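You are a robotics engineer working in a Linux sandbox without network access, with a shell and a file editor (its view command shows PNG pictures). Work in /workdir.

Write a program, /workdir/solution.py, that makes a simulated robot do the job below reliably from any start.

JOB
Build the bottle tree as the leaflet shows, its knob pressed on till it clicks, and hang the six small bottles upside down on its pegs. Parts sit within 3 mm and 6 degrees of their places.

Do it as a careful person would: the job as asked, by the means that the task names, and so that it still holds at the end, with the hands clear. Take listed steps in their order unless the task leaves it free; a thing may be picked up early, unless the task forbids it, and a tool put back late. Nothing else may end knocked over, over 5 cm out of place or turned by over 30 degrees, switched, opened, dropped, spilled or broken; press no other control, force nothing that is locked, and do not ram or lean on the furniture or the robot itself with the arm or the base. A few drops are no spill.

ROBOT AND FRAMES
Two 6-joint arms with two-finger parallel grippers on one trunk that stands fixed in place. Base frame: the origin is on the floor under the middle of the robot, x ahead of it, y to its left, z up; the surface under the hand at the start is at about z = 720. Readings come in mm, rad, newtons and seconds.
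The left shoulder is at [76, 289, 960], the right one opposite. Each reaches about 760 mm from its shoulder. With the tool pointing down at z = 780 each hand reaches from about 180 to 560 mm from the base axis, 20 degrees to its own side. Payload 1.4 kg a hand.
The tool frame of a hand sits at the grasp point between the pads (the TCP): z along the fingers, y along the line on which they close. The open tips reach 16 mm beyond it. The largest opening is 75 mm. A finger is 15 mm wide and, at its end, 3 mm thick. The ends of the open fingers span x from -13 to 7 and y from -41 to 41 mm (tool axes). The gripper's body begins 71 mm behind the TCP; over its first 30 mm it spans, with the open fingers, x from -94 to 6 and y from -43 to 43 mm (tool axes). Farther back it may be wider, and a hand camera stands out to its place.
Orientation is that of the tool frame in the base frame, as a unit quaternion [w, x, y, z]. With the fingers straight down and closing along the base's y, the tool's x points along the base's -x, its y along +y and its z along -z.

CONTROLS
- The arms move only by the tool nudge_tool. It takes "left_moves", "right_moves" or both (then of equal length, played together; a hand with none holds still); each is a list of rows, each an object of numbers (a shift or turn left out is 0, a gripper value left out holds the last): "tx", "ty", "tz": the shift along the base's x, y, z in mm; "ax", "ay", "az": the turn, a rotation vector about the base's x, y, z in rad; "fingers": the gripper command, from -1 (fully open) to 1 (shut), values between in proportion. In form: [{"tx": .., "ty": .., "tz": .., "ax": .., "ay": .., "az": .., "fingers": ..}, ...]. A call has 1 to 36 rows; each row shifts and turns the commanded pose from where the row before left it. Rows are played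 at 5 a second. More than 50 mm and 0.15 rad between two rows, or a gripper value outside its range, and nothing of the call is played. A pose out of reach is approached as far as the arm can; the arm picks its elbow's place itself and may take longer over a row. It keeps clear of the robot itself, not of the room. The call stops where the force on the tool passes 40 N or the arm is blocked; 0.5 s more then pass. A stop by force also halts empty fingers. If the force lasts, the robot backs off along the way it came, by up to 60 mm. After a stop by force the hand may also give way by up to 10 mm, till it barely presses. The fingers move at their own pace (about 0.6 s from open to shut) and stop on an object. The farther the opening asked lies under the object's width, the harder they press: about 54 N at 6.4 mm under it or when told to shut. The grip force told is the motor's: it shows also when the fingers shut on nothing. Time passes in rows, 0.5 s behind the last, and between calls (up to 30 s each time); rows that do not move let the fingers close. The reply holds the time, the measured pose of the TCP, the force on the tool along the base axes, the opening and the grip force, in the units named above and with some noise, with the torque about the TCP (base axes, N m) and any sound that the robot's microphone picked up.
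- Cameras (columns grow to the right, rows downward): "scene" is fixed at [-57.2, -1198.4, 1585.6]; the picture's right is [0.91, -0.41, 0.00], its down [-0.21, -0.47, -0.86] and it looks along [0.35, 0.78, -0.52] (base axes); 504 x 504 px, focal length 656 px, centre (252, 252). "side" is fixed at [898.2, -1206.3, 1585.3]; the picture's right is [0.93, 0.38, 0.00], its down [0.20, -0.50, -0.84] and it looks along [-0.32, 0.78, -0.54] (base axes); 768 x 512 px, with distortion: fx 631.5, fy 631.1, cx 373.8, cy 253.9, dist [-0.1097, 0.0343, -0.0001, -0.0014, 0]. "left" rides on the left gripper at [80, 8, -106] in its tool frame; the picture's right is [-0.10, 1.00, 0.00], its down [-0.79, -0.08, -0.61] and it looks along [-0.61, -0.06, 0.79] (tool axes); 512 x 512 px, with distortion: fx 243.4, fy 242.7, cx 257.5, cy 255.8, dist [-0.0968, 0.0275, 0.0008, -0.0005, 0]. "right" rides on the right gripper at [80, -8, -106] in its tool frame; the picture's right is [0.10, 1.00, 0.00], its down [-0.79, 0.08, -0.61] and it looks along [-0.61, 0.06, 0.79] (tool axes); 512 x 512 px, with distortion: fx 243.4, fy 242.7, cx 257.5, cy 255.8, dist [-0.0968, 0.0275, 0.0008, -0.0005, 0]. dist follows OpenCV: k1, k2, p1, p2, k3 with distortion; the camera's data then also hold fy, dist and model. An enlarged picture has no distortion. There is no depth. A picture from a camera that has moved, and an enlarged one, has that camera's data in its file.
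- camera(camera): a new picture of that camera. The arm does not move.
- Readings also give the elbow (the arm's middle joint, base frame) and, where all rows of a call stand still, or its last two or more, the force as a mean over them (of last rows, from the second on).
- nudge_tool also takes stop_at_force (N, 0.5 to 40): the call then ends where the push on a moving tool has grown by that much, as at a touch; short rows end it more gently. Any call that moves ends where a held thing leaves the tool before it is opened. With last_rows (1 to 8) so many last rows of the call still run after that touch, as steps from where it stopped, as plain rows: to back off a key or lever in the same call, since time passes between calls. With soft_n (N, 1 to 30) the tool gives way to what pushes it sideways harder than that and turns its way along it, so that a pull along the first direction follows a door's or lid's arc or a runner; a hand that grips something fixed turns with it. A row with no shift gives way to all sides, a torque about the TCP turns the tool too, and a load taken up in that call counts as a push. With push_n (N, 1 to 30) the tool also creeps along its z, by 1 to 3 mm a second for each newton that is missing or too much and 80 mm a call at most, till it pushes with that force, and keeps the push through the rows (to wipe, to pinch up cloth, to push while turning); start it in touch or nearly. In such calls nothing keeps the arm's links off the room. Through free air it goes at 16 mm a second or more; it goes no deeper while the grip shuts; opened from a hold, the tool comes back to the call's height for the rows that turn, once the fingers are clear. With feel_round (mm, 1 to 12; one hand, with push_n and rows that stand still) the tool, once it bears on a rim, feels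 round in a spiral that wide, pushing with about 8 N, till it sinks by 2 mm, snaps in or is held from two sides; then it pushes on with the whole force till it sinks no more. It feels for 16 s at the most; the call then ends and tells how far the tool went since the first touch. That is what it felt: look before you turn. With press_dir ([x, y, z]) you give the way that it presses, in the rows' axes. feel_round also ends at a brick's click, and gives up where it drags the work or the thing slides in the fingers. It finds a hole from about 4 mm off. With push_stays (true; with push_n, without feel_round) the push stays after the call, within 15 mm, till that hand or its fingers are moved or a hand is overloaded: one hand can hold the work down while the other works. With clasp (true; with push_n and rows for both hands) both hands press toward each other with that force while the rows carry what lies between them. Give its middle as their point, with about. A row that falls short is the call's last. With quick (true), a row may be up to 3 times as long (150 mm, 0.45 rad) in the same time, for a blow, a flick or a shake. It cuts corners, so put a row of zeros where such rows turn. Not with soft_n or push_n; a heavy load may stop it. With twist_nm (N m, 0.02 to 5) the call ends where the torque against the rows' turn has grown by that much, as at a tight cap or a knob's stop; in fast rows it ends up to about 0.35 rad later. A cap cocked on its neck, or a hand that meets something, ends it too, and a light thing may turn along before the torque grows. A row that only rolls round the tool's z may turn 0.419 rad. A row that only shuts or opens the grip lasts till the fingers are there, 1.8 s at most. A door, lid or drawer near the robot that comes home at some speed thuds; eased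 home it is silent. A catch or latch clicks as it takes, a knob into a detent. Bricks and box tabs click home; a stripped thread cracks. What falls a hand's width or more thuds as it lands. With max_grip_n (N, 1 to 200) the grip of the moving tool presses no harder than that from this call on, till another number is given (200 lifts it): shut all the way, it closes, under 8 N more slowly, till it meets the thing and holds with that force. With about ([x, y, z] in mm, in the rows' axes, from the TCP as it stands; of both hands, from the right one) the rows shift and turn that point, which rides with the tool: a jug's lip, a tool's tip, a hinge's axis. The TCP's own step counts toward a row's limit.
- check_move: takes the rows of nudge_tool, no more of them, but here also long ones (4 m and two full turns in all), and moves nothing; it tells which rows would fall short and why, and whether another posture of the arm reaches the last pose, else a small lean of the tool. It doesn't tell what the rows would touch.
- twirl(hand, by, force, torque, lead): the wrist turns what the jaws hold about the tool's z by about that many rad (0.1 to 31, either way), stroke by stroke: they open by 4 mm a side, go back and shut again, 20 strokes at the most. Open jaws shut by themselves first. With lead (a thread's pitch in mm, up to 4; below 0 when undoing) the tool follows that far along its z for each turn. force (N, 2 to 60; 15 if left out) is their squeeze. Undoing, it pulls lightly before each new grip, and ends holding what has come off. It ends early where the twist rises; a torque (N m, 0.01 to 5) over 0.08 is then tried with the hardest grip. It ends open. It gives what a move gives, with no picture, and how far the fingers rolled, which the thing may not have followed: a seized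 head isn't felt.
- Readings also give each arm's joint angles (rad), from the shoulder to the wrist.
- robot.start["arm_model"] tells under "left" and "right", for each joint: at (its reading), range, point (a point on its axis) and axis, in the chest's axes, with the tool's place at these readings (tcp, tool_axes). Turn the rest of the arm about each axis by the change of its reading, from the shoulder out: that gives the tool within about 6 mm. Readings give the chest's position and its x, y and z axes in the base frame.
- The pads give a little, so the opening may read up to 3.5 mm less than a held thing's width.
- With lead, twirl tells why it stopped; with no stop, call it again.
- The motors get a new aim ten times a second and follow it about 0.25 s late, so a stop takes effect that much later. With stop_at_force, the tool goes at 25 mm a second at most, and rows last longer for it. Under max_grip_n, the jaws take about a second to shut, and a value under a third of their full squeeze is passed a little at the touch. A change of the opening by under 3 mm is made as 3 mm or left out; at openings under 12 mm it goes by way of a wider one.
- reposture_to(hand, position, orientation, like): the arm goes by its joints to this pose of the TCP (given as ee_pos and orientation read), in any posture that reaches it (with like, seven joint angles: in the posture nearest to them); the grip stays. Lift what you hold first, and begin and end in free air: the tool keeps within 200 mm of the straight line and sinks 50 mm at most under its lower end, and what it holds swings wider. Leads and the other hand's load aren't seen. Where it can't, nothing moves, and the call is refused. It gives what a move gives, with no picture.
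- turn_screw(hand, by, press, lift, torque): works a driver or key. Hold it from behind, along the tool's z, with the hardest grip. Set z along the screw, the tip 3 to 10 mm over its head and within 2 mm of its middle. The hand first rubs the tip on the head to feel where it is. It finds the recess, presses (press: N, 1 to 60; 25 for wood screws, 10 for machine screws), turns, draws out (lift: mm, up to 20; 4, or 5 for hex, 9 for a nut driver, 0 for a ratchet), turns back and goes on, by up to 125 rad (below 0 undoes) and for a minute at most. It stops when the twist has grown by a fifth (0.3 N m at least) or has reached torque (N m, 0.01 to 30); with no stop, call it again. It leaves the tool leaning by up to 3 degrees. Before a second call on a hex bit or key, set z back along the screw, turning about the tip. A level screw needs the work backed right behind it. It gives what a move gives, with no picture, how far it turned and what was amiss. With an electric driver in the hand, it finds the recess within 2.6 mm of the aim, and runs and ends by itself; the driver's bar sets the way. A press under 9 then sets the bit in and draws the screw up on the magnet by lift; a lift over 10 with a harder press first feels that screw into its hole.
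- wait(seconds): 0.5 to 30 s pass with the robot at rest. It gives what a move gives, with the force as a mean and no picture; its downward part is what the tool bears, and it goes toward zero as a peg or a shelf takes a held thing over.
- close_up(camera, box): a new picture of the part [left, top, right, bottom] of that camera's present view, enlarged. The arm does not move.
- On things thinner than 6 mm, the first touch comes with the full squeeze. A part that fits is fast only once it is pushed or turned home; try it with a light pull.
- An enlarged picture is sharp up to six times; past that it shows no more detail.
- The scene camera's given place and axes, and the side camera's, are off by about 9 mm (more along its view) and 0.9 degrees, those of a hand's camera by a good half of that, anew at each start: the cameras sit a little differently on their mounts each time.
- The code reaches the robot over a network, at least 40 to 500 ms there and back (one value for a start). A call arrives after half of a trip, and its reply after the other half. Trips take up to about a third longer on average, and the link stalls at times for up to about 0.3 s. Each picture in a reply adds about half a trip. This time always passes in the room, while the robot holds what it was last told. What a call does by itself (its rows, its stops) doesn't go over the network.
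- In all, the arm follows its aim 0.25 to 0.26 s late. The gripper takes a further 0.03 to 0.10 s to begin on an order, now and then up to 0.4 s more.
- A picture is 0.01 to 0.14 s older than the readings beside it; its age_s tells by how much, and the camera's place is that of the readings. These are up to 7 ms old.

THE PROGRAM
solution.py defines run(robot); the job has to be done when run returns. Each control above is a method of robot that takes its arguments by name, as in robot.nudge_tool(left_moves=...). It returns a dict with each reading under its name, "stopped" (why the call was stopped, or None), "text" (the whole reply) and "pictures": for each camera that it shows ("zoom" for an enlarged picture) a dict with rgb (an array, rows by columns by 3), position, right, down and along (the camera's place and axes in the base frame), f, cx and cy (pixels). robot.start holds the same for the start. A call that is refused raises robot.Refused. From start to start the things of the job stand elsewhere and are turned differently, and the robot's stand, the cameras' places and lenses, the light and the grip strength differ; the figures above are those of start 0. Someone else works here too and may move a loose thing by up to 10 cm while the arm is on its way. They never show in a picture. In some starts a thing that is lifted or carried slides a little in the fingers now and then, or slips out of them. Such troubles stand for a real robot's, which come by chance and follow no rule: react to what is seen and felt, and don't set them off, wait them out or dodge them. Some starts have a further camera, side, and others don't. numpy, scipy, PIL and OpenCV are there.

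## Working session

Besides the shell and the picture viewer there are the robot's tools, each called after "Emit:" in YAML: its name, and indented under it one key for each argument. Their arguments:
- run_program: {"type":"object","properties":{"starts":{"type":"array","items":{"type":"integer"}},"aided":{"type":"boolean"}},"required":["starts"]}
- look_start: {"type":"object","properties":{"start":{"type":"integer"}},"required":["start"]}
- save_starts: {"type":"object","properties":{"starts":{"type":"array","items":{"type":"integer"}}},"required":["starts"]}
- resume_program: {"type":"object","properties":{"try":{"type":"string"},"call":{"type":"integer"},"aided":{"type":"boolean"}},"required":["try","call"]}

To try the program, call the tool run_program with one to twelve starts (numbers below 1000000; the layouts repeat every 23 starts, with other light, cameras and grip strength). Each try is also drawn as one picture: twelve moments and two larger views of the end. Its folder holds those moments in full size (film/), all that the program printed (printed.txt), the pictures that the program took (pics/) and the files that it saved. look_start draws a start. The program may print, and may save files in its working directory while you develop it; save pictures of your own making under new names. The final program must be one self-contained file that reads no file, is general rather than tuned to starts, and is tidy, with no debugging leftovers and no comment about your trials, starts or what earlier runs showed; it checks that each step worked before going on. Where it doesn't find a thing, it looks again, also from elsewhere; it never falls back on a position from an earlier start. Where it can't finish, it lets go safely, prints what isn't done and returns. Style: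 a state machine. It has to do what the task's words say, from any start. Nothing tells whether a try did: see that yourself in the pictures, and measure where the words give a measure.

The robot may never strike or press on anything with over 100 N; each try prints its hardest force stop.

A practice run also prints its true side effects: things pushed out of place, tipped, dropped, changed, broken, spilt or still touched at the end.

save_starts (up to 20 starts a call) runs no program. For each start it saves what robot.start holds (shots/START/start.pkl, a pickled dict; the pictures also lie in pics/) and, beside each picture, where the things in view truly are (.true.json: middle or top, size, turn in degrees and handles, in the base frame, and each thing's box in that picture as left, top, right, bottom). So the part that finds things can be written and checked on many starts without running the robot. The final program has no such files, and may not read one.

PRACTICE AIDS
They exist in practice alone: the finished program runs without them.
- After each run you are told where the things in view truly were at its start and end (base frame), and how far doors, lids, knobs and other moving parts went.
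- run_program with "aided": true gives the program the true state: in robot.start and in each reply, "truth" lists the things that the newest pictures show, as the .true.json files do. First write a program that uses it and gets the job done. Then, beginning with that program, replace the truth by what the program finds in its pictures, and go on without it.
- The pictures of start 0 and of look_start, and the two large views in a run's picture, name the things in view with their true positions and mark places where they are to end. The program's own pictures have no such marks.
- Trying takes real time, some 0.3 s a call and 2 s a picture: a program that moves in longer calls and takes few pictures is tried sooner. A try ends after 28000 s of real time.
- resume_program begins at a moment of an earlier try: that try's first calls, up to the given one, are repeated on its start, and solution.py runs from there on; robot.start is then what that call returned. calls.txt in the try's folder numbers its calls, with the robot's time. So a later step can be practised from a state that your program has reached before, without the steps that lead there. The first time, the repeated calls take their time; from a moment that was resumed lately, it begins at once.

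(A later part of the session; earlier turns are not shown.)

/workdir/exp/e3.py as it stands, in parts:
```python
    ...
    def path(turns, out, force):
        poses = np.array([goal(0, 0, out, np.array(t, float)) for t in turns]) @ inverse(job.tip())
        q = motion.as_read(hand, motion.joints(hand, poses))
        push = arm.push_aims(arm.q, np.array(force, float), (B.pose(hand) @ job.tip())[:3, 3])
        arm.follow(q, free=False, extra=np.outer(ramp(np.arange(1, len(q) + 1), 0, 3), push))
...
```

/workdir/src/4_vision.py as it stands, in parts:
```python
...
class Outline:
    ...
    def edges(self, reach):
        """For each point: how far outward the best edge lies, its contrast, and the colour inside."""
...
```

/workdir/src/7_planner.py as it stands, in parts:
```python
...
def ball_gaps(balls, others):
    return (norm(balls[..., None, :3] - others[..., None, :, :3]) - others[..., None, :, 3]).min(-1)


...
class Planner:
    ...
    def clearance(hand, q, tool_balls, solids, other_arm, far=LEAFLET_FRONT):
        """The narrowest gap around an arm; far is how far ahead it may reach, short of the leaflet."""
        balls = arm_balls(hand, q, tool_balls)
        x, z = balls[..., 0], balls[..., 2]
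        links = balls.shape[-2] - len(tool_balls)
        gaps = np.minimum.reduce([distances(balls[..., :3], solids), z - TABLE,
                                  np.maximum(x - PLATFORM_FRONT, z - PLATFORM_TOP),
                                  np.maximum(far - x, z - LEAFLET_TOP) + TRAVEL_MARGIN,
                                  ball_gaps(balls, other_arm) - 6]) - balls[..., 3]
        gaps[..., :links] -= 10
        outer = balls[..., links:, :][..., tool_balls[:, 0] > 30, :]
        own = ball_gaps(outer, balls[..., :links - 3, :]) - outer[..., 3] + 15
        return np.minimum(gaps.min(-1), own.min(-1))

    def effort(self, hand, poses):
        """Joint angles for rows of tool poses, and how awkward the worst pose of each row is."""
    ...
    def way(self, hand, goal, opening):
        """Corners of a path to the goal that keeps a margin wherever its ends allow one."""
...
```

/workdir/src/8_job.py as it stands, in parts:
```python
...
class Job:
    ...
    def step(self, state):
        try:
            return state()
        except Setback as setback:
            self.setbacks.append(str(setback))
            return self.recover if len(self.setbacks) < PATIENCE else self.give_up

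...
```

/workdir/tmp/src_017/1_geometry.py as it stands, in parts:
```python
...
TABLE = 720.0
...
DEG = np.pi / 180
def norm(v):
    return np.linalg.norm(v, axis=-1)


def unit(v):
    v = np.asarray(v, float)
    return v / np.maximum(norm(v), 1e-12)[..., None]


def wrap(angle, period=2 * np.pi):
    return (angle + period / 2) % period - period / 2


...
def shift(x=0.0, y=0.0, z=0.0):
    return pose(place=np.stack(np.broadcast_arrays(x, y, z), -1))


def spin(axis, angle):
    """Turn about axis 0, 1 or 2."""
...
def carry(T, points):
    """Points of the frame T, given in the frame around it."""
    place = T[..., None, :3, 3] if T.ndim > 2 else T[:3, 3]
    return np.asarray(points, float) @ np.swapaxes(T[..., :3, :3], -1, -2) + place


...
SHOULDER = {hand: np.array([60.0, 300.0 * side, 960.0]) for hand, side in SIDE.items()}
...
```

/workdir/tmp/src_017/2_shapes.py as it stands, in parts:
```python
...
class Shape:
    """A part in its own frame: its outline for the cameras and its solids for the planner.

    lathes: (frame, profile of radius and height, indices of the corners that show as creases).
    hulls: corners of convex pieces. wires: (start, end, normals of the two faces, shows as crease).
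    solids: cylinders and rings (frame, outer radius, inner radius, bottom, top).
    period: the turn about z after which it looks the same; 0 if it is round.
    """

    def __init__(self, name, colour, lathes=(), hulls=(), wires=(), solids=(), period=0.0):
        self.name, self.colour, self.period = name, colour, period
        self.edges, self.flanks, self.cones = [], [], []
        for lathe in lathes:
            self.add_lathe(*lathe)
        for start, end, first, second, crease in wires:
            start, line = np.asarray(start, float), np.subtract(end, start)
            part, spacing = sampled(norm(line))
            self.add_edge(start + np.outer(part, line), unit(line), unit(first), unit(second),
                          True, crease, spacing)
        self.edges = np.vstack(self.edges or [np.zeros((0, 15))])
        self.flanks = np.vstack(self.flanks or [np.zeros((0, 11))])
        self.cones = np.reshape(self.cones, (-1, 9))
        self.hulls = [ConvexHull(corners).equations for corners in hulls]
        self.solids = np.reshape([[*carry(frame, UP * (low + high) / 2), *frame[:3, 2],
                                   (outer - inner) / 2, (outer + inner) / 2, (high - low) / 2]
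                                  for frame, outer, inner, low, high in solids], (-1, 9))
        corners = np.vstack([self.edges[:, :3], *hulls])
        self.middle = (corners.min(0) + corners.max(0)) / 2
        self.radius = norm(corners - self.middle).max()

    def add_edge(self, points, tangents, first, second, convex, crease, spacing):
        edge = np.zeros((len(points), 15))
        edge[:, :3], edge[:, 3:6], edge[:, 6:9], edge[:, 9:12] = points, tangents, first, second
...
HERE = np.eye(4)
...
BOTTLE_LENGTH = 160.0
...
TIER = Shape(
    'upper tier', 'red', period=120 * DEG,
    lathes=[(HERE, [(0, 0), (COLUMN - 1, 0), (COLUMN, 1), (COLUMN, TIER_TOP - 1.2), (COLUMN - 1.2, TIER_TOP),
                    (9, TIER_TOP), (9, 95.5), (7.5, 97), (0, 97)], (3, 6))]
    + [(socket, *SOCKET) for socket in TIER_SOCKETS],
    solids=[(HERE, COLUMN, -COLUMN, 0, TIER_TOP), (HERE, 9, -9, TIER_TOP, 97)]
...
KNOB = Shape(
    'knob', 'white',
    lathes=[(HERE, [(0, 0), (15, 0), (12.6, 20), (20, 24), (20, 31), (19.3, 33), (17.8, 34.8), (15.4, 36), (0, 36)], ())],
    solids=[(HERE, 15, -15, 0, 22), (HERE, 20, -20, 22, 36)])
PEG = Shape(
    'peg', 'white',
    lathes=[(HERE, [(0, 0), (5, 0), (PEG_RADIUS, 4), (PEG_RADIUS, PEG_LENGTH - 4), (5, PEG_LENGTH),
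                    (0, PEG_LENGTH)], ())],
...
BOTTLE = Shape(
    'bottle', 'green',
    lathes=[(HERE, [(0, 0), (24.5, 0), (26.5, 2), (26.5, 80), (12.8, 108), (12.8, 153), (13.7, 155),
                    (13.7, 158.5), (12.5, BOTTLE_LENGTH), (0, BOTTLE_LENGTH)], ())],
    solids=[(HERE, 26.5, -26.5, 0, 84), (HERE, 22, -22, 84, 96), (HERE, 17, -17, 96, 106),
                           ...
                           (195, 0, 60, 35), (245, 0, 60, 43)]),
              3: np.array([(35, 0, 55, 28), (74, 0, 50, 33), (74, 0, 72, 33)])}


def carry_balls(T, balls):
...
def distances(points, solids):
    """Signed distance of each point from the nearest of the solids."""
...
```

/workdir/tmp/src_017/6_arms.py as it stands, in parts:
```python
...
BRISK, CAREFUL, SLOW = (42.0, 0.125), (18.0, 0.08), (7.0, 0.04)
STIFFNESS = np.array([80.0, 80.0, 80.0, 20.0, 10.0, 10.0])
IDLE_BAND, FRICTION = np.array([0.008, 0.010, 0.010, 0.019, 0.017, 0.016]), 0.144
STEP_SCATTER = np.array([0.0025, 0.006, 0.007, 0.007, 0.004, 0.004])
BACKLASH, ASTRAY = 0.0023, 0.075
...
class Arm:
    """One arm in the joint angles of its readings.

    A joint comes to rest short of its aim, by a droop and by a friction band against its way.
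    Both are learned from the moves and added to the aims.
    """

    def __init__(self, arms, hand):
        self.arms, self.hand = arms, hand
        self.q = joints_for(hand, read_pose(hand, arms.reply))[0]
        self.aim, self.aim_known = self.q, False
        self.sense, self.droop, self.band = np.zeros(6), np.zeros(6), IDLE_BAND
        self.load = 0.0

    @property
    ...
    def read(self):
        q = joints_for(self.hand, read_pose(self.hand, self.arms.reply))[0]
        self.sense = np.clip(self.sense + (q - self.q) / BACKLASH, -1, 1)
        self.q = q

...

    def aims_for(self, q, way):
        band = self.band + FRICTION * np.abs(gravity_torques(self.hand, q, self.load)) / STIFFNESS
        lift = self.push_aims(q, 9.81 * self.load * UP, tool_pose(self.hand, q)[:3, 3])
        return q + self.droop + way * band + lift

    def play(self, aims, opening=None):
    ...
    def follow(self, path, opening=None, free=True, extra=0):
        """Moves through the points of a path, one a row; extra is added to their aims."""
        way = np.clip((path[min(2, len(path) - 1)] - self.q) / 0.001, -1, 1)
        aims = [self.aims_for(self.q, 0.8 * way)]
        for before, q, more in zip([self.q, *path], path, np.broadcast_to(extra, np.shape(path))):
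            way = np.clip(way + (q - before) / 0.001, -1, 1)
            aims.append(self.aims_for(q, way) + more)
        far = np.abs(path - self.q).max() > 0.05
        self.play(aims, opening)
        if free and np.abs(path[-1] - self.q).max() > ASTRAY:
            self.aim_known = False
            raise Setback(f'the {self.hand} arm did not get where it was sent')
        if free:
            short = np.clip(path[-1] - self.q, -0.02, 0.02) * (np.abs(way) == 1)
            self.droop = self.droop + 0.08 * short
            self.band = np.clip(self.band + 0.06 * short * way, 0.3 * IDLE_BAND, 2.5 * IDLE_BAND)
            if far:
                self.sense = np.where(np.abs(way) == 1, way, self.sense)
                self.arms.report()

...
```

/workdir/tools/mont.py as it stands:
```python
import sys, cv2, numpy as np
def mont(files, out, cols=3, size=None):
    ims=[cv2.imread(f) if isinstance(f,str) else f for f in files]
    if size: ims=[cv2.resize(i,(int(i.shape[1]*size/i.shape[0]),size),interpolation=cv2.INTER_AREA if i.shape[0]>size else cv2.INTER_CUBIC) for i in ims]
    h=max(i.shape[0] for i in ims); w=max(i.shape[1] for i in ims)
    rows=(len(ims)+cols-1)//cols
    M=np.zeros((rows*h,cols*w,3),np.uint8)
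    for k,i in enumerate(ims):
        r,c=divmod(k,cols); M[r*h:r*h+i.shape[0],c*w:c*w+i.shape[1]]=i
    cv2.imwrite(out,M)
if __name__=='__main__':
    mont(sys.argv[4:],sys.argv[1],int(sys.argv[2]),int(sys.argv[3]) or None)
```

```bash
cd /workdir; cat src/debug.py; cat exp/r.py; cat tools/lg.sh; cat dev/ovs.py; cat dev/replay.py; cat dev/load.py
```

```text
# ------------------------------------------------------------------------ development only
import os, pickle, time, traceback, sys
np.set_printoptions(precision=1, suppress=True, linewidth=200)
_G = globals()
_LOG = [None]
OVERLAYS = True
RESUME = None
STOP_AT = None


def log(*a):
    if _LOG[0] is None:
        _LOG[0] = open('log.txt', 'w')
    print(*a, file=_LOG[0], flush=True)


def _named():
    names = {k: v for k, v in _G.items() if isinstance(v, (type, Shape))}
    for s, k in KINDS.items():
        names['kind:' + s.name] = k
    return names


def save_job(job, path):
    ids = {id(v): k for k, v in _named().items()}
    ids[id(job.arms.robot)] = 'robot'

    class P(pickle.Pickler):
        def persistent_id(self, o):
            return ids.get(id(o))
    with open(path, 'wb') as f:
        P(f, 4).dump(job)


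def load_job(path, robot):
    names = {**_named(), 'robot': robot}

    class U(pickle.Unpickler):
        def persistent_load(self, k):
            return names[k]
    return U(open(path, 'rb')).load()


View.__getstate__ = lambda s: {**s.__dict__, 'cache': {}}
STANDARD = ('t:', 'left', 'right', 'chest', 'truth')


class Tap:
    def __init__(self, robot, first=0):
        self._r, self.start, self.Refused, self.n = robot, robot.start, robot.Refused, first
        self.replies, self.truth, self.last = {0: robot.start}, {}, robot.start

    def __getattr__(self, name):
        f = getattr(self._r, name)

        def call(**kw):
            self.n += 1
            try:
                reply = f(**kw)
            except self.Refused as e:
                log(f'  #{self.n} {name} REFUSED {e}')
                self.replies[self.n] = ('refused', str(e))
                raise
            self.replies[self.n] = {**reply, 'call': (name, kw), 'pictures': {
                k: {a: b for a, b in p.items() if a != 'rgb'} for k, p in reply.get('pictures', {}).items()}}
            if 'left_ee_pos' in reply:
                self.last = reply
                hands = [h for h in SIDE if h + '_moves' in kw or kw.get('hand') == h] or list(SIDE)
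                extra = [l[:170] for l in reply['text'].split('\n') if l.strip() and not l.startswith(STANDARD)]
                log(f'  #{self.n} t{reply["t"]:.0f} {name[:5]}', *[
                    f'{h[0]}{len(kw.get(h + "_moves", ()))} p{np.array(reply[h + "_ee_pos"])} F{np.array(reply[h + "_wrist_force"])}'
                    f' w{reply[h + "_gripper_width"]} g{reply[h + "_grip_force"]}' for h in hands], *extra)
            elif reply.get('truth'):
                self.truth = reply['truth']
            return reply
        return call


def overlay(eyes, view, k=1.0, bodies=None):
    B = eyes.belief
    B.visit(view.postures)
    im = cv2.resize(np.ascontiguousarray(view.rgb[..., ::-1]), None, fx=k, fy=k, interpolation=cv2.INTER_CUBIC)
    for b in bodies or B.things():
        o = Outline(view, b.shape, B.relation(eyes.cameras[view.camera], b)[0], eyes.blockers(view, b))
        for p, pl in zip(o.pixels, o.plain):
            cv2.circle(im, tuple(int(v) for v in ((p + .5) * k - .5) * 16), 11, (0, 255, 255) if pl else (255, 255, 0), -1, cv2.LINE_AA, 4)
    return im


def label(B, b):
    return b.shape.name.split()[-1][:4] + str([x for x in B.bodies if x.shape is b.shape].index(b))


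TRUE_NAMES = {'bottle tree foot': FOOT, 'upper tier': TIER, 'top knob': KNOB, 'peg holder': HOLDER,
              'small sauce bottle': BOTTLE, 'draining peg': PEG}


def truth_error(tap, B, b):
    c = carry(B.pose(b), b.shape.middle * UP)
    near = [t for t in tap.truth or () if TRUE_NAMES.get(t['name']) is b.shape]
    if not near:
        return ''
    e = min((c - t['centre'] for t in near), key=norm)
    return 'e(%.0f,%.0f,%.0f)' % tuple(e)


def patch(cls, name):
    def deco(f):
        old = getattr(cls, name)
        setattr(cls, name, lambda *a, **k: f(old, *a, **k))
    return deco


@patch(Eyes, 'observe')
def _observe(old, self, view, bodies, *a, **k):
    B = self.belief
    before = {b: B.pose(b) for b in bodies}
    result = old(self, view, bodies, *a, **k)
    if view is not None and len(bodies) > 1 or (view is not None and view.focal[0] > 700):
        n = self.robot.n
        log(f'  #{n} look {view.camera} f{view.focal[0]:.0f}', *[
            f'{label(B, b)}:q{f.quality:.2f}' + (f's{f.surprise:.0f}' if f.surprise > 8 else '')
            + (f'd{d:.0f}' if (d := norm(carry(B.pose(b), b.shape.middle) - carry(before[b], b.shape.middle))) > 1.5 else '')
            + (truth_error(self.robot, B, b) if b.parent in SIDE or b.shape is FOOT else '')
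            for b, f in result.items()])
        if OVERLAYS:
            os.makedirs('ov', exist_ok=True)
            cv2.imwrite(f'ov/{n:03d}.jpg', overlay(self, view, bodies=bodies), [cv2.IMWRITE_JPEG_QUALITY, 92])
    return result


@patch(Eyes, 'find')
def _find(old, self, body, *a, **k):
    ok = old(self, body, *a, **k)
    T = self.belief.pose(body)
    log('  find', label(self.belief, body), ok, T[:3, 3], 'yaw %.0f up %.2f' % (yaw_of(T) / DEG, T[2, 2]))
    return ok


@patch(Motion, 'trim')
def _trim(old, self, hand, goal, frame, *a, **k):
    def miss():
        return step_of_pose(inverse(goal) @ self.belief.pose(hand) @ frame) * [1, 1, 1, 1 / DEG, 1 / DEG, 1 / DEG]
    before = miss()
    result = old(self, hand, goal, frame, *a, **k)
    log('  trim', before, '->', miss())
    return result


@patch(Job, 'miss')
def _miss(old, self):
    m = old(self)
    text = str(m * [1, 1, 1, 1 / DEG, 1 / DEG, 1 / DEG])
    if text != _G.get('_last_miss'):
        effect = self.belief.doubt(self.fitting.seat.owner, self.part)
        to_tip = adjoint(inverse(self.fitting.seat.kind.tip))
        log('  miss', text, 'sd', np.sqrt(np.diag(to_tip @ effect @ to_tip.T))[:3])
    _G['_last_miss'] = text
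    return m


@patch(Motion, 'press')
def _press(old, self, hand, poses, frame, force):
    log(f'  press F{norm(force):.1f} rows {len(poses)} twist {np.ptp(step_of_pose(inverse(poses[-1] @ frame) @ poses @ frame)[:, 5]) / DEG:.0f}')
    return old(self, hand, poses, frame, force)


@patch(Eyes, 'confirm')
def _confirm(old, self, body, views):
    ok = old(self, body, views)
    log('  confirm', label(self.belief, body), ok)
    return ok


@patch(Setback, '__init__')
def _setback(old, self, text):
    old(self, text)
    log('  !! SETBACK', text)
    SETBACKS.append(text)


SETBACKS = []


def run(robot):
    tap, t0 = Tap(robot, RESUME[1] if RESUME else 0), time.process_time()
    if RESUME:
        job = load_job(f'/workdir/runs/{RESUME[0]}/snap/{RESUME[1]:03d}.pkl', tap)
        state = getattr(job, job.debug_state)
    else:
        job = Job(tap)
        state = job.begin
    os.makedirs('snap', exist_ok=True)
    names = []
    try:
        while state:
            job.debug_state = state.__name__
            if not os.path.exists(f'snap/{tap.n:03d}.pkl'):
                save_job(job, f'snap/{tap.n:03d}.pkl')
            what = ''
            if getattr(job, 'pick', None) and state.__name__ in ('fetch', 'approach'):
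                what = f'{job.pick.hand} {label(job.belief, job.pick.part)}'
            log(f'== {state.__name__} @{tap.n} t{tap.last["t"]:.0f} cpu{time.process_time() - t0:.0f}', what)
            names.append(state.__name__)
            if STOP_AT and STOP_AT(job, names):
                break
            state = job.step(state) if hasattr(job, 'step') else state()
    except Exception:
        log(traceback.format_exc())
        print('ERROR', traceback.format_exc()[-400:])
    finally:
        pickle.dump(tap.replies, open('replies.pkl', 'wb'))
        print(f'calls {tap.n} t {tap.last["t"]:.0f} cpu {time.process_time() - t0:.0f}', {n: names.count(n) for n in ('survey', 'turn', 'fetch', 'enter', 'regrip', 'put_down', 'check')},
              [text[:48] for text in SETBACKS[:8]])
def STOP_AT(job, names):
    return len(SETBACKS) >= 6
@patch(Eyes, 'settle')
def _settle(old, self, body, views):
    before = body.local
    old(self, body, views)
    if body.local is not before:
        log('  settled', label(self.belief, body), step_of_pose(inverse(before) @ body.local) * [1, 1, 1, 57, 57, 57])
#!/bin/bash
# lg.sh RUN from to [keep-regex]
sed -n "$2,$3p" /workdir/runs/$1/log.txt | sed -E "s/ (${4:-zzz})[0-9]:q[0-9.sd]+//g; s/ w[0-9.]+ g[0-9.]+//; s/ +/ /g; s/nudge //" | cut -c1-150
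# ovs.py RUN AT n1 n2 ... : overlay belief of snapshot AT on pictures n
from replay import *
quiet()
run,at=sys.argv[1],int(sys.argv[2])
J,r=job_at(run,at,False);R=r.R;ims=[]
for n in map(int,sys.argv[3:]):
    k=max(m for m in R if m<=n and isinstance(R[m],dict) and 'left_ee_pos' in R[m])
    v=J.eyes.view_of(R[n]['call'][1]['camera'],pic(R,n))
    im=overlay(J.eyes,v,1.5);im=im[:,(im.shape[1]-im.shape[0])//2:][:,:im.shape[0]];cv2.imwrite(f'/workdir/tmp/o{n}.jpg',im);ims.append(f'/workdir/tmp/o{n}.jpg');print(n,v.size)
mont(ims,'/workdir/tmp/m.jpg',min(len(ims),int(os.environ.get('C',4))),int(os.environ.get('S',480)))
import load
exec(compile(open('/workdir/src/debug.py').read(),'/workdir/src/debug.py','exec'),load.__dict__)
load.OVERLAYS=False
from load import *
_LOG,_G=load._LOG,load._G
_LOG[0]=sys.stdout
def quiet(on=True): _LOG[0]=open(os.devnull,'w') if on else sys.stdout
class Done(Exception): pass
def replies(run):
    R=pickle.load(open(f'/workdir/runs/{run}/replies.pkl','rb'))
    files=[f for f in sorted(glob.glob(f'/workdir/runs/{run}/pics/*.png'),key=lambda f:int(os.path.basename(f).split('_')[0])) if not os.path.basename(f).startswith('000')]
    ns=[n for n in sorted(R) if n and isinstance(R[n],dict) and R[n]['pictures']]
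    for n,f in zip(ns[::-1],files[::-1]): R[n]['file']=f
    return R
def raw(R,n): return cv2.imread(R[n]['file'])
def pic(R,n):
    (k,p),=R[n]['pictures'].items();return {**p,'rgb':raw(R,n)[...,::-1].copy()}
class Replay:
    class Refused(Exception): pass
    def __init__(s,run,n=0,until=10**6): s.R=replies(run);s.n=n;s.start=s.R[0];s.until=until;s.truth=None
    def __getattr__(s,name):
        def call(**kw):
            if s.n>=s.until or s.n+1 not in s.R: raise Done
            s.n+=1;r=s.R[s.n]
            if isinstance(r,tuple): raise s.Refused(r[1])
            if r['call'][0]!=name: print('diverged at',s.n,name,r['call'][0]);raise Done
            if r['pictures']: r={**r,'pictures':{k:pic(s.R,s.n) for k in r['pictures']}};s.truth=r.get('truth')
            return r
        return call
def snaps(run): return sorted(int(os.path.basename(f)[:-4]) for f in glob.glob(f'/workdir/runs/{run}/snap/*.pkl'))
def job_at(run,n,go=True):
    """the job right before call n+1"""
    k=max(s for s in snaps(run) if s<=n);r=Replay(run,k,n);J=load_job(f'/workdir/runs/{run}/snap/{k:03d}.pkl',r)
    st=getattr(J,J.debug_state)
    try:
        while st and go and k<n: st=J.step(st) if hasattr(J,'step') else st()
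    except Done: pass
    return J,r
# exec all src files in the importing script's namespace, keeping file names for tracebacks
import glob,sys,pickle,time,json
sys.path[:0]=['/workdir/tools']
from mont import mont
for _f in sorted(glob.glob('/workdir/src/[0-9]_*.py')): exec(compile(open(_f).read(),_f,'exec'))
np.set_printoptions(precision=2,suppress=True,linewidth=170)
```

```bash
cd /workdir; for s in 6 9 3 1; do echo "--- $s"; grep -n "SETBACK" runs/018_start$s/log.txt | cut -c1-120; done; cat dev/sysid2.py | head -70
```

```text
--- 6
542:  !! SETBACK the peg does not go home
550:  !! SETBACK the upper tier is not where it was
622:  !! SETBACK the upper tier is not to be seen
653:  !! SETBACK the upper tier is not to be seen
684:  !! SETBACK the upper tier is not to be seen
715:  !! SETBACK the upper tier is not to be seen
--- 9
251:  !! SETBACK the left arm did not get where it was sent
918:  !! SETBACK the bottle does not go home
1089:  !! SETBACK a part is no longer on the tree
1114:  !! SETBACK a part is no longer on the tree
1138:  !! SETBACK a part is no longer on the tree
1162:  !! SETBACK a part is no longer on the tree
--- 3
90:  !! SETBACK the knob is not where it was
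1192:  !! SETBACK the bottle does not go home
1260:  !! SETBACK the bottle does not go home
--- 1
25:  !! SETBACK the upper tier has moved
222:  !! SETBACK the peg has moved
1131:  !! SETBACK the bottle does not go home
1222:  !! SETBACK the bottle does not go onto its seat
1224:  !! SETBACK the left hand cannot reach there
1325:  !! SETBACK a part is no longer on the tree
from sysid import *
np.set_printoptions(precision=2,suppress=True,linewidth=200)
S=[]
for ri,run in enumerate(('018_start3','018_start1','018_start9','018_start6')):
    D=data(run)
    for d in D:
        if np.abs(d['aims'][-1]-d['q']).max()>0.15 or d['st'] in('press','feed','release','recover'): continue
        n=len(d['aims'])-1
        if n<2 or (d['st']=='enter' and n>2) or (d['st']=='turn' and d['g']>20) or (d['st']=='hand_over' and n==2 and d['g']>20): continue
        bott=d['g']>30 and (abs(d['w']-25)<2 or abs(d['w']-52)<2);tier=d['g']>30 and abs(d['w']-47)<2
        tau=gravity_torques(d['h'],d['q'],0);u=gravity_torques(d['h'],d['q'],1)-tau
        dq=(d['q']-d['q0'])*((d['aims'][2]-d['aims'][1])*np.sign(d['q']-d['q0'])>0.003)*(np.abs(d['aims'][2]+d['aims'][0]-2*d['aims'][1]).max()>0.002) if n==2 else d['aims'][-1]-d['aims'][-4]
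        for j in range(6):
            if abs(dq[j])>(0.002 if n==2 else 0.012): S.append((2*ri+(d['h']=='left'),j,d['n'],n,np.sign(dq[j]),tau[j],u[j]*bott,u[j]*tier,1000*(d['aims'][-1,j]-d['q'][j]),abs(dq[j])))
S=np.array(S)
for j in range(6):
    s=S[S[:,1]==j];g=np.eye(8)[s[:,0].astype(int)];w=s[:,4];trim=s[:,3]==2;long=s[:,3]>9
    A=np.c_[w,w*np.abs(s[:,5]+.2*s[:,6]),w*trim,w*long,-s[:,6],-s[:,7],-s[:,5],g,g*w[:,None],g*s[:,5:6],g*(w*np.abs(s[:,5]))[:,None]]
    k=1000/STIFFNESS[j]
    pri=np.r_[[1e3]*7,[2]*8,[4]*8,[.06*k]*8,[.04*k]*8]
    c=np.linalg.solve(A.T@A/25+np.diag(pri**-2.),A.T@s[:,8]/25);r=s[:,8]-A@c
    pair=(np.diff(s[:,2])<=2)&(np.diff(s[:,0])==0)&trim[1:];same=w[1:]==w[:-1]
    print('j%d n%d band %.1f fric %.2f trim %.1f long %.1f bott %.1f tier %.1f grav %.2f'%(j+1,len(s),*c[:7]),'| res trim %.1f mid %.1f long %.1f'%(r[trim].std(),r[~trim&~long].std(),r[long].std()),
          'corr same %.2f opp %.2f'%tuple(np.corrcoef(r[1:][pair&m],r[:-1][pair&m])[0,1] for m in (same,~same)))
    print('     const',c[7:15].round(0),'band',c[15:23].round(0),'grav',(c[23:31]/k).round(2))
```

```bash
cd /workdir; tools/lg.sh 018_start6 505 552 'bott|hold|knob'; echo; tools/lg.sh 018_start9 885 925 'peg|hold|knob'
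```

```text
== approach @318 t428 cpu36 left peg4
 #319 t431 l10 p[553.6 157.8 989.9] F[-7.8 1.4 -3.7]
 #320 look left f243 foot0:q0.97s10e(4,0,-0) tier0:q0.94 peg0:q0.83 peg4:q0.90d4e(10,1,3) peg5:q0.94
 miss [-1.9 -2. 60.1 -1.4 -0. -0.8] sd [0.5 0.9 0.4]
 #321 t434 l6 p[546.3 149.2 969.7] F[1. 0.5 1. ]
 settled peg4 [ 2. 3.3 1.1 0.5 -0.7 0.3]
 #325 look right f1364 foot0:q0.93e(4,0,-0) tier0:q0.85 peg0:q0.93 peg1:q1.00s30 peg2:q0.92 peg3:q0.87 peg4:q0.21e(4,2,2)
 #325 look scene f2745 foot0:q0.81e(4,0,-0) tier0:q0.75 peg3:q1.00
 #325 look side f3788 foot0:q0.97e(4,0,-0) tier0:q0.89 peg0:q0.99 peg2:q0.92s9 peg3:q1.00 peg5:q0.64 peg4:q0.91d2e(4,1,1)
 #325 look left f608 foot0:q0.86e(4,0,-0) tier0:q0.93 peg0:q0.98 peg4:q0.81e(4,2,-0)
== enter @325 t434 cpu37 
 #326 t437 l2 p[547.5 143.5 970.4] F[ 8.2 -0.7 1.6]
 #327 t438 l2 p[546.7 142.9 970. ] F[ 0.4 0.1 -1.1]
 #328 t439 l2 p[546.5 142.7 969.8] F[-3.1 0.2 -2.1]
 #329 t440 l2 p[546.5 143.5 969.7] F[ 0.8 -0.4 -1. ]
 trim [ 3.9 0.8 5. 0.6 -1. 0.9] -> [-0.1 0.3 1. -0.1 -1.7 0.9]
 #330 look left f598 foot0:q0.87e(4,0,-0) tier0:q0.93 peg0:q1.00 peg4:q0.82e(4,2,0)
 miss [-0.3 1.1 34.2 0. -1.6 0.8] sd [0.2 0.4 0.4]
 #331 t442 l5 p[542.3 139.5 960.7] F[8.2 0.1 1.2]
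 miss [ 0.7 0.4 23.6 -0.1 -0.1 0.3] sd [0.6 0.6 0.7]
 #332 look left f582 foot0:q0.94e(4,-0,-0) tier0:q0.91 peg0:q0.97 peg4:q0.85e(5,1,-0)
 miss [ 1.1 0.7 24.1 -0. 0.1 0.2] sd [0.4 0.7 0.5]
== feed @332 t442 cpu38 
== press @332 t442 cpu38 
 press F5.0 rows 20 twist 27
 #333 t448 l26 p[543. 136. 955.4] F[-7.7 2.5 0.9]
 #334 t450 l2 p[542.9 136.2 956.6] F[-1.3 0.2 0. ]
 miss [-0.4 -0.4 19. 0.3 -0. -0.5] sd [0.5 0.8 0.6]
 #335 look left f574 foot0:q0.95e(3,0,-0) tier0:q0.88 peg0:q0.97 peg4:q0.82s10e(4,0,0)
 miss [ 0.2 0.3 19.8 -0.1 0.8 0.6] sd [0.3 0.9 0.6]
 press F5.0 rows 20 twist 27
 #336 t456 l26 p[542.8 131.5 951.9] F[-7.2 4.1 2.2]
 #337 t457 l2 p[542.9 132.1 952.9] F[-0.5 0.1 -0.9]
 miss [-0.7 -0.6 14.6 0. -0.2 -0.7] sd [0.5 0.9 0.7]
 settled peg4 [ -4.9 -11.9 1.4 -3. 1.6 -0.3]
 #338 look left f565 foot0:q0.93e(4,-0,-0) tier0:q0.85 peg0:q0.97 peg4:q0.94e(14,0,-2)
 miss [ -4.5 -11.1 15.9 -2.7 1.4 -0.8] sd [0.6 1.6 1.6]
 !! SETBACK the peg does not go home
== recover @338 t457 cpu38 
 #339 t460 l6 p[548.8 161. 979.3] F[-9.2 -0.1 -5.4]
== choose @339 t460 cpu38 
== approach @339 t460 cpu38 left peg4
 #340 t461 l4 p[545.8 159.5 980.8] F[-10.5 1.9 -5.7]
 #341 look left f243 foot0:q0.74e(4,-0,-0) tier0:q0.09 peg0:q0.63 peg4:q0.90e(14,-1,-1) peg5:q0.15
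 confirm tier0 False
 !! SETBACK the upper tier is not where it was
== recover @345 t461 cpu39 
 miss [ 7.8 -2.3 52.2 0. -1.1 0.4] sd [0.6 0.8 0.7]

 #556 t956 l2 p[ 283.9 294. 1071. ] F[ 0. 0.6 -3.9]
 #557 t958 l2 p[ 284. 293.6 1071.2] F[-0.3 2.6 -1.3]
 trim [ 3.2 0.4 6.4 -0.6 -0.5 0.5] -> [ 0.4 -0.4 0.5 0. 1.6 5.7]
 settled bott4 [ 1.8 9.3 6.2 2.3 -0.5 -0.5]
 #558 look left f849 foot0:q1.00e(-1,-10,-0) tier0:q0.89 bott1:q0.88 bott4:q0.88d2e(10,-8,-3)
 miss [ 2.3 -2.6 88.5 2.2 2. 6.3] sd [0.3 0.7 0.7]
 #559 t960 l2 p[ 274.7 288. 1077.8] F[-0.3 1. -5.5]
 #560 t961 l2 p[ 275. 292.4 1077.7] F[ 0.5 -1.2 -1.4]
 #561 t963 l2 p[ 275.2 294.4 1077.8] F[-0.8 -1.9 -2. ]
 #562 t964 l2 p[ 275. 293.4 1077.8] F[-0.5 -0.5 -1.6]
 #563 t965 l2 p[ 275. 293.4 1077.8] F[ 0.4 0.5 -0.8]
 #564 t967 l2 p[ 275. 293.4 1077.8] F[-0.1 0.6 -1.5]
 trim [ 2.3 -2.6 -4. 2.2 2. 6.3] -> [ 0.8 -0. 3.8 0.5 0.9 4.5]
 #565 look left f865 foot0:q0.93e(-1,-10,-0) tier0:q0.88 bott1:q0.87 bott4:q0.89e(10,-7,-2)
 miss [ 1.3 -0.6 97.4 0.2 0.9 4.7] sd [0.3 0.6 0.5]
 #566 t970 l6 p[ 278.8 284.7 1065.8] F[0.7 3.4 2.5]
 miss [ 0.1 1. 82.2 -0.2 0. -0.4] sd [0.6 0.8 0.7]
 #567 look left f825 tier0:q0.91 bott1:q0.94 bott4:q0.80e(9,-8,-2)
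 miss [ 1. 1.9 83.5 -0.5 0. -0.4] sd [0.3 0.8 0.6]
== feed @567 t970 cpu67 
== press @567 t970 cpu67 
 press F3.0 rows 20 twist 10
 #568 t976 l21 p[ 280.5 285.2 1064.4] F[-2.4 1.8 -4.3]
 #569 t977 l2 p[ 279.7 286.2 1065.8] F[-0.3 -1.6 0.5]
 miss [ 3.2 3.1 82.9 0.3 -0.3 0.5] sd [0.5 0.9 0.7]
 #570 look left f831 tier0:q0.88d2 bott1:q0.94 bott4:q0.84e(9,-7,-2)
 miss [ 1.6 3.1 82.9 -0.1 -0.7 0.1] sd [0.3 0.8 0.6]
 press F5.0 rows 20 twist 10
 #571 t983 l21 p[ 282.9 288.8 1061.7] F[-4. 3. -2.5]
 #572 t984 l2 p[ 281.7 289.4 1063.4] F[-1. 0.7 -0.6]
 miss [ 5.3 2.3 81. 0.3 -1. 0.3] sd [0.4 0.8 0.6]
 #573 look left f825 tier0:q0.67 bott1:q0.85s19d4 bott4:q0.82e(9,-8,-2)
 miss [ 2.8 3. 82.2 -0.3 -2.7 0.8] sd [0.3 0.8 0.6]
 !! SETBACK the bottle does not go home
== recover @573 t984 cpu68 
 #574 t987 l5 p[ 271.3 300.7 1089.2] F[-0.8 -3.2 -6.7]
== choose @574 t987 cpu68 
== approach @574 t987 cpu68 left bott4
 #575 t989 l5 p[ 269.2 306.3 1089.8] F[-1.9 1.2 -6.4]
 #576 look left f243 foot0:q0.96e(-2,-9,-1) tier0:q0.78 bott1:q0.94d2 bott4:q0.56e(9,-7,-2)
 settled bott4 [-1.8 -4.6 -3.9 -0.9 0.8 -0.1]
```

```bash
cd /workdir/dev; export OMP_NUM_THREADS=1 OPENBLAS_NUM_THREADS=1; python sysid2.py
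```

```text
j1 n462 band 8.0 fric 0.00 trim -1.3 long -2.6 bott 0.0 tier 0.0 grav 0.00 | res trim 3.6 mid 3.1 long 5.0 corr same 0.55 opp 0.66
     const [-1.  0.  3. -3. -1. -2. -0. -4.] band [ 1. -1. -1.  1.  1. -0. -0. -1.] grav [0. 0. 0. 0. 0. 0. 0. 0.]
j2 n577 band 8.5 fric 2.06 trim -3.4 long -0.1 bott 2.0 tier 2.7 grav 0.24 | res trim 6.2 mid 6.4 long 8.1 corr same 0.28 opp 0.34
     const [ 0.  2. -2. -2.  1. -1.  0. -8.] band [ 2. -0. -1.  0. -2.  1.  0. -2.] grav [-0.04 -0.02  0.02 -0.   -0.02 -0.01 -0.01  0.07]
j3 n596 band 9.0 fric 1.96 trim -9.3 long -1.7 bott 2.0 tier 1.8 grav 0.96 | res trim 8.3 mid 7.7 long 10.4 corr same 0.59 opp -0.04
     const [-0. -2.  1. -0. -1.  2.  0. -0.] band [ 1. -1. -3. -2.  1.  1.  2.  2.] grav [ 0.05 -0.   -0.02  0.01 -0.06 -0.01  0.    0.02]
j4 n684 band 21.7 fric 5.46 trim -5.2 long 4.9 bott 16.2 tier 14.1 grav -1.65 | res trim 7.7 mid 8.0 long 11.8 corr same 0.22 opp 0.48
     const [-2.  1. -1. -3.  1. -6.  1. -1.] band [-4.  0. -8.  8.  6. -2.  0. -0.] grav [-0.06 -0.06 -0.05 -0.03 -0.01  0.07  0.04  0.12]
j5 n534 band 18.5 fric 5.70 trim -1.2 long -0.2 bott 19.6 tier 12.4 grav 6.97 | res trim 4.7 mid 5.5 long 5.6 corr same 0.25 opp 0.23
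     const [-1. -1. -3.  2. -0.  1.  1.  2.] band [-0. -2. -2. -0.  2.  2.  0.  0.] grav [-0.06 -0.    0.04  0.03  0.03  0.02  0.   -0.07]
j6 n694 band 17.8 fric 7.84 trim -1.0 long 1.2 bott 28.0 tier 181.9 grav 6.50 | res trim 4.2 mid 6.0 long 7.7 corr same -0.00 opp 0.17
     const [-1.  1.  1. -2. -0. -1.  0. -6.] band [ 3. -2. -2. -0.  4.  2. -1. -3.] grav [-0.01  0.02 -0.02 -0.   -0.01  0.04  0.   -0.01]
```

```bash
cd /workdir; cp -r src tmp/src_018; cd dev; export OMP_NUM_THREADS=1 OPENBLAS_NUM_THREADS=1; cat > rests.py <<'E'
from load import *
from scipy.optimize import minimize
rng=np.random.default_rng(0)
for sh,zs in ((TIER,(44,48,52)),(KNOB,(19,21,23,25))):
    P=sh.edges[:,:3]; P=P[ConvexHull(P).vertices]
    for z in zs:
        c=np.array([0,0,z]); res={}
        for d in unit(rng.normal(size=(200,3))):
            h=((P-c)@d).max()
            for st in (0.03,0.01,0.003):
                for _ in range(200):
                    D=unit(d+st*unit(rng.normal(size=(60,3))));H=((P-c)@D.T).max(0)
                    if H.min()>=h-1e-4: break
                    d,h=D[H.argmin()],H.min()
            tilt=np.arccos(-d[2])/DEG; az=wrap(np.arctan2(d[1],d[0])/DEG-30,120)+30 if sh.period and 2<tilt<178 else 0
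            k=(round(tilt/2)*2,round(az/6)*6,round(h));res[k]=res.get(k,0)+1
        print(sh.name,z,sorted(res.items(),key=lambda x:-x[1])[:6])
E
python rests.py
```

```text
upper tier 44 [((78, 60, 32), 132), ((122, 60, 41), 31), ((0, 0, 44), 15), ((120, 60, 41), 10), ((144, 0, 47), 9), ((58, 6, 43), 1)]
upper tier 48 [((78, 60, 33), 125), ((122, 60, 39), 48), ((144, 0, 44), 15), ((0, 0, 48), 3), ((58, -6, 45), 2), ((114, 60, 40), 1)]
upper tier 52 [((78, 60, 34), 100), ((122, 60, 37), 71), ((144, 0, 41), 19), ((0, 0, 52), 5), ((144, -18, 41), 1), ((144, -12, 41), 1)]
knob 19 [((78, 0, 19), 147), ((180, 0, 17), 25), ((0, 0, 19), 21), ((130, 0, 24), 7)]
knob 21 [((78, 0, 19), 141), ((180, 0, 15), 45), ((0, 0, 21), 14)]
knob 23 [((78, 0, 19), 122), ((180, 0, 13), 63), ((0, 0, 23), 15)]
knob 25 [((78, 0, 20), 82), ((180, 0, 11), 54), ((90, 0, 20), 35), ((0, 0, 25), 19), ((110, 0, 21), 10)]
```

```bash
cd /workdir; diff -rq src tmp/src_018 && echo same
cat dev/t_plan.py; cat tools/build.py
```

```text
same
from load import *
from summ import things
def layout(s):
    T=things(s);g=lambda n:[t for t in T if t['name']==n];P=lambda t,y=0:shift(*t['centre'][:2],720)@spin(2,(t['yaw']+y)*DEG)
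    t=g('upper tier')[0]
    return dict(foot=P(g('bottle tree foot')[0],30),holder=P(g('peg holder')[0]),bottles=[P(t) for t in g('small sauce bottle')],tier=P(t,-30),knob=P(g('top knob')[0]))
class Rb:
    start=pickle.load(open('/workdir/shots/0/start.pkl','rb'))
def test(s,stop=None):
    J=Job(Rb);B=J.belief;P=J.planner;L=layout(s);Z=np.eye(6)*1e-6;t0=time.time();J.sought=[]
    for n in('foot','holder','tier','knob'): B.put(getattr(J,n),None,L[n],Z)
    for b,T in zip(J.bottles,L['bottles']): B.put(b,None,T,Z)
    for b,T in zip(J.pegs,HOLES): B.put(b,J.holder,T,Z)
    J.eyes.look=lambda *a:None
    def go(h,q,op=OPEN,plan=True):
        if plan:
            try: n=len(paced(h,P.way(h,q,op),BRISK))
            except Setback: print('[noway]',h,B.pose(h)[:3,3],tool_pose(h,q)[:3,3],[b.shape.name for b in B.things() if b.parent==h]);n=0
            rows.append(n)
        B.visit({**B.postures,h:Posture(q,np.zeros(6),op)})
    at=lambda h,T,op,plan=False:go(h,joints_for(h,T)[0],op,plan)
    rows=[]
    for h in SIDE: go(h,P.rest(h),plan=False)
    def park(h):
        if abs(B.joints[h]-P.rest(h)).max()>.1: go(h,P.rest(h))
    out=f"{s} foot {L['foot'][:2,3]} "
    try:
      for _ in range(90):
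        st=J.choose()
        if st==J.gather: st=st()
        pk,f=J.pick,J.fitting;h=pk.hand;part=pk.part
        if st==J.inspect: break
        if st==J.turn:
            J.turns+=1
            if part.parent in SIDE: park(h);out+='*'
            pk,a=P.turning(J.tier,f.turn);h=pk.hand;park(OTHER[h]);at(h,B.pose(J.tier)@pk.grasp@shift(z=-70),64,True)
            J.foot.local=a[-1]@J.foot.local;at(h,B.pose(J.tier)@pk.grasp@shift(z=-70),64);out+=f'({h[0]}{yaw_of(a[-1])/DEG:.0f} x{J.foot.local[0,3]:.0f})'
        elif st==J.fetch:
            park(OTHER[h]);G=B.pose(part)@pk.grasp
            at(h,G@shift(z=-70),pk.hold.opening,True);at(h,G,pk.hold.width);B.attach(part,h);at(h,shift(z=LIFT)@G,pk.hold.width)
        elif st==J.hand_over:
            q,p2=P.meeting(part,f.hold);park(p2.hand)
            go(h,q,pk.hold.width);G=B.pose(part)@p2.grasp;at(p2.hand,G@shift(z=-70),OPEN,True);at(p2.hand,G,53);B.attach(part,p2.hand);at(h,B.pose(h)@shift(z=-70),50);out+=f'{h[0]}{B.pose(part)[2,3]:.0f}>';J.pick=p2
        elif st==J.put_down:
            park(OTHER[h]);T=P.free_spot(part,pk.hold.opening,h if part.shape is BOTTLE else OTHER[h]);G=T@inverse(part.local);at(h,shift(z=LIFT)@G,pk.hold.width,True);B.put(part,None,T,Z);at(h,G@shift(z=-70),pk.hold.opening);out+=f'[down {T[0,3]:.0f},{T[1,3]:.0f}]'
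            J.setbacks.append('');assert len(J.setbacks)<5,'LOOP'
        elif st==J.approach:
            park(OTHER[h]);at(h,J.tool_at(f.seat.kind.depth+30),pk.hold.width,True);at(h,J.tool_at(0),pk.hold.width);B.attach(part,f.seat.owner);f.seat.part=part;at(h,B.pose(h)@shift(z=-70),pk.hold.opening)
            J.turns=0;J.setbacks=[];out+=f"{h[0].upper()}{np.degrees(np.arctan2(f.hold.grasp[2,0],f.hold.grasp[2,2])):.0f} "
    except (Setback,AssertionError) as e: out+='!!'+str(e)
    print(out,f'| rows {sum(rows)} max {max(rows or [0])} {time.time()-t0:.0f}s',flush=True)
    return J
if __name__=='__main__':
    for s in map(int,sys.argv[1:]): test(s)
import glob,sys
def source(debug=False,upto='9'):
    files=[f for f in sorted(glob.glob('/workdir/src/[0-9]_*.py')) if f.split('/')[-1][0]<=upto]
    s=''.join(open(f).read().rstrip('\n')+'\n\n\n' for f in files)
    if debug: s+=open('/workdir/src/debug.py').read()
    return s.rstrip('\n')+'\n'
if __name__=='__main__':
    s=source('debug' in sys.argv[1:])
    for extra in sys.argv[1:]:
        if extra.endswith('.py'): s+='\n\n'+open(extra).read()
    compile(s,'solution.py','exec');open('/workdir/solution.py','w').write(s);print(s.count('\n'),'lines')
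```

```bash
cd /workdir; cat > tools/ed.py <<'E'
def sub(path, *pairs):
    s = open('/workdir/src/' + path).read()
    for old, new in zip(pairs[::2], pairs[1::2]):
        assert s.count(old) == 1, (path, s.count(old), old[:70])
        s = s.replace(old, new)
    open('/workdir/src/' + path, 'w').write(s)
def between(path, first, after, new):
    """replace from the start of `first` up to the start of `after`"""
    s = open('/workdir/src/' + path).read()
    assert s.count(first) == 1, (path, s.count(first), first)
    a = s.index(first); b = s.index(after, a + 1) if after else len(s)
    open('/workdir/src/' + path, 'w').write(s[:a] + new + s[b:])
E
cat > tmp/e1.py <<'E'
import sys; sys.path.insert(0,'/workdir/tools')
from ed import *
sub('2_shapes.py',
'''    period: the turn about z after which it looks the same; 0 if it is round.
    """

    def __init__(self, name, colour, lathes=(), hulls=(), wires=(), solids=(), period=0.0):''',
'''    period: the turn about z after which it looks the same; 0 if it is round.
    falls: the ways in which it can lie when it has fallen, as tilt and turn in degrees.
    """

    def __init__(self, name, colour, lathes=(), hulls=(), wires=(), solids=(), period=0.0, falls=()):''',
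'''        self.radius = norm(corners - self.middle).max()
''',
'''        self.radius = norm(corners - self.middle).max()
        tipped = [spin(1, tilt * DEG) @ spin(2, turn * DEG) @ shift(z=-self.middle[2]) for tilt, turn in falls]
        self.falls = [shift(z=-carry(T, corners)[:, 2].min()) @ T for T in tipped]
''',
"""    'upper tier', 'red', period=120 * DEG,
""", """    'upper tier', 'red', period=120 * DEG, falls=((78, 60), (122, 60), (144, 0)),
""",
"""    'knob', 'white',
""", """    'knob', 'white', falls=((82, 0), (180, 0)),
""",
"""    'peg', 'white',
""", """    'peg', 'white', falls=((90, 0),),
""",
"""    'bottle', 'green',
    lathes=[(HERE, [(0, 0), (24.5, 0), (26.5, 2), (26.5, 80), (12.8, 108), (12.8, 153), (13.7, 155),
                    (13.7, 158.5), (12.5, BOTTLE_LENGTH), (0, BOTTLE_LENGTH)], ())],""",
"""    'bottle', 'green', falls=((90, 0),),
    lathes=[(HERE, [(0, 0), (24.5, 0), (26.4, 2), (26.4, 78.4), (12.7, 108), (12.7, 153.5), (13.7, 155.5),
                    (13.7, 158.5), (12.7, BOTTLE_LENGTH), (0, BOTTLE_LENGTH)], ())],""",
"""              3: np.array([(35, 0, 55, 28), (74, 0, 50, 33), (74, 0, 72, 33)])}
""",
"""              3: np.array([(35, 0, 55, 28), (74, 0, 50, 33), (74, 0, 72, 33)])}
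SHOULDER_BALLS = np.array([(*shoulder + (10, 0, z), 50) for shoulder in SHOULDER.values() for z in (-40, 5, 55)])
""")
sub('6_arms.py',
"""STIFFNESS = np.array([80.0, 80.0, 80.0, 20.0, 10.0, 10.0])
IDLE_BAND, FRICTION = np.array([0.008, 0.010, 0.010, 0.019, 0.017, 0.016]), 0.144
""",
"""STIFFNESS = np.array([80.0, 80.0, 80.0, 10.0, 10.0, 10.0])
FRICTION = np.array([0.0, 0.16, 0.16, 0.055, 0.06, 0.075])
IDLE_BAND = np.array([0.0075, 0.0085, 0.0085, 0.022, 0.0185, 0.018])
SWING = np.array([0.001, 0.003, 0.008, 0.005, 0.001, 0.001])
""",
"""    A joint comes to rest short of its aim, by a droop and by a friction band against its way.
    Both are learned from the moves and added to the aims.
""",
"""    A joint comes to rest short of its aim, by a droop and by a friction band against its way,
    which is narrower after a sudden step. Both are learned from the moves and added to the aims.
""",
"""        self.sense, self.droop, self.band = np.zeros(6), np.zeros(6), IDLE_BAND
        self.load = 0.0
""",
"""        self.sense, self.droop, self.droop_here = np.zeros((3, 6))
        self.band, self.load = IDLE_BAND, 0.0
""",
"""    def aims_for(self, q, way):
""",
"""    def local_droop(self, q):
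        return self.droop_here * np.exp(-np.abs(q - self.q).max() / 0.3)

    def aims_for(self, q, way):
""",
"""        return q + self.droop + way * band + lift
""",
"""        return q + self.droop + self.local_droop(q) + way * band + lift
""",
"""            aims.append(self.aims_for(q, way) + more)
        far = np.abs(path - self.q).max() > 0.05
""",
"""            aims.append(self.aims_for(q, way) + more - way * SWING * (len(path) == 1))
        far = np.abs(path - self.q).max() > 0.05
        self.droop_here = self.local_droop(path[-1])
""",
"""            self.droop = self.droop + 0.08 * short
            self.band = np.clip(self.band + 0.06 * short * way, 0.3 * IDLE_BAND, 2.5 * IDLE_BAND)
""",
"""            self.droop, self.droop_here = self.droop + 0.04 * short, self.droop_here + 0.25 * short
            self.band = np.clip(self.band + 0.05 * short * way, 0.3 * IDLE_BAND, 2.5 * IDLE_BAND)
""")
sub('7_planner.py',
"""        gaps = np.minimum.reduce([distances(balls[..., :3], solids), z - TABLE,
""",
"""        fingertips = balls[..., 3] < 2.5
        gaps = np.minimum.reduce([distances(balls[..., :3], solids), z - TABLE + 4 * fingertips,
""",
"""        gaps[..., :links] -= 10
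        outer = balls[..., links:, :][..., tool_balls[:, 0] > 30, :]
        own = ball_gaps(outer, balls[..., :links - 3, :]) - outer[..., 3] + 15
        return np.minimum(gaps.min(-1), own.min(-1))
""",
"""        gaps[..., :links] -= 10
        tool = balls[..., links:, :]
        outer = tool[..., tool_balls[:, 0] > 30, :]
        return np.concatenate([gaps, ball_gaps(tool, SHOULDER_BALLS) - tool[..., 3],
                               ball_gaps(outer, balls[..., :links - 3, :]) - outer[..., 3] + 15], -1).min(-1)
""")
E
python tmp/e1.py; cd dev; export OMP_NUM_THREADS=1 OPENBLAS_NUM_THREADS=1; grep -n "== inspect" ../runs/018_start*/log.txt
```

```text
../runs/018_start1/log.txt:1312:== inspect @846 t1133 cpu106 
../runs/018_start3/log.txt:1320:== inspect @861 t1125 cpu101 
../runs/018_start9/log.txt:1078:== inspect @687 t1155 cpu82 
../runs/018_start9/log.txt:1102:== inspect @704 t1179 cpu86 
../runs/018_start9/log.txt:1127:== inspect @722 t1202 cpu91 
../runs/018_start9/log.txt:1151:== inspect @740 t1225 cpu95 
```

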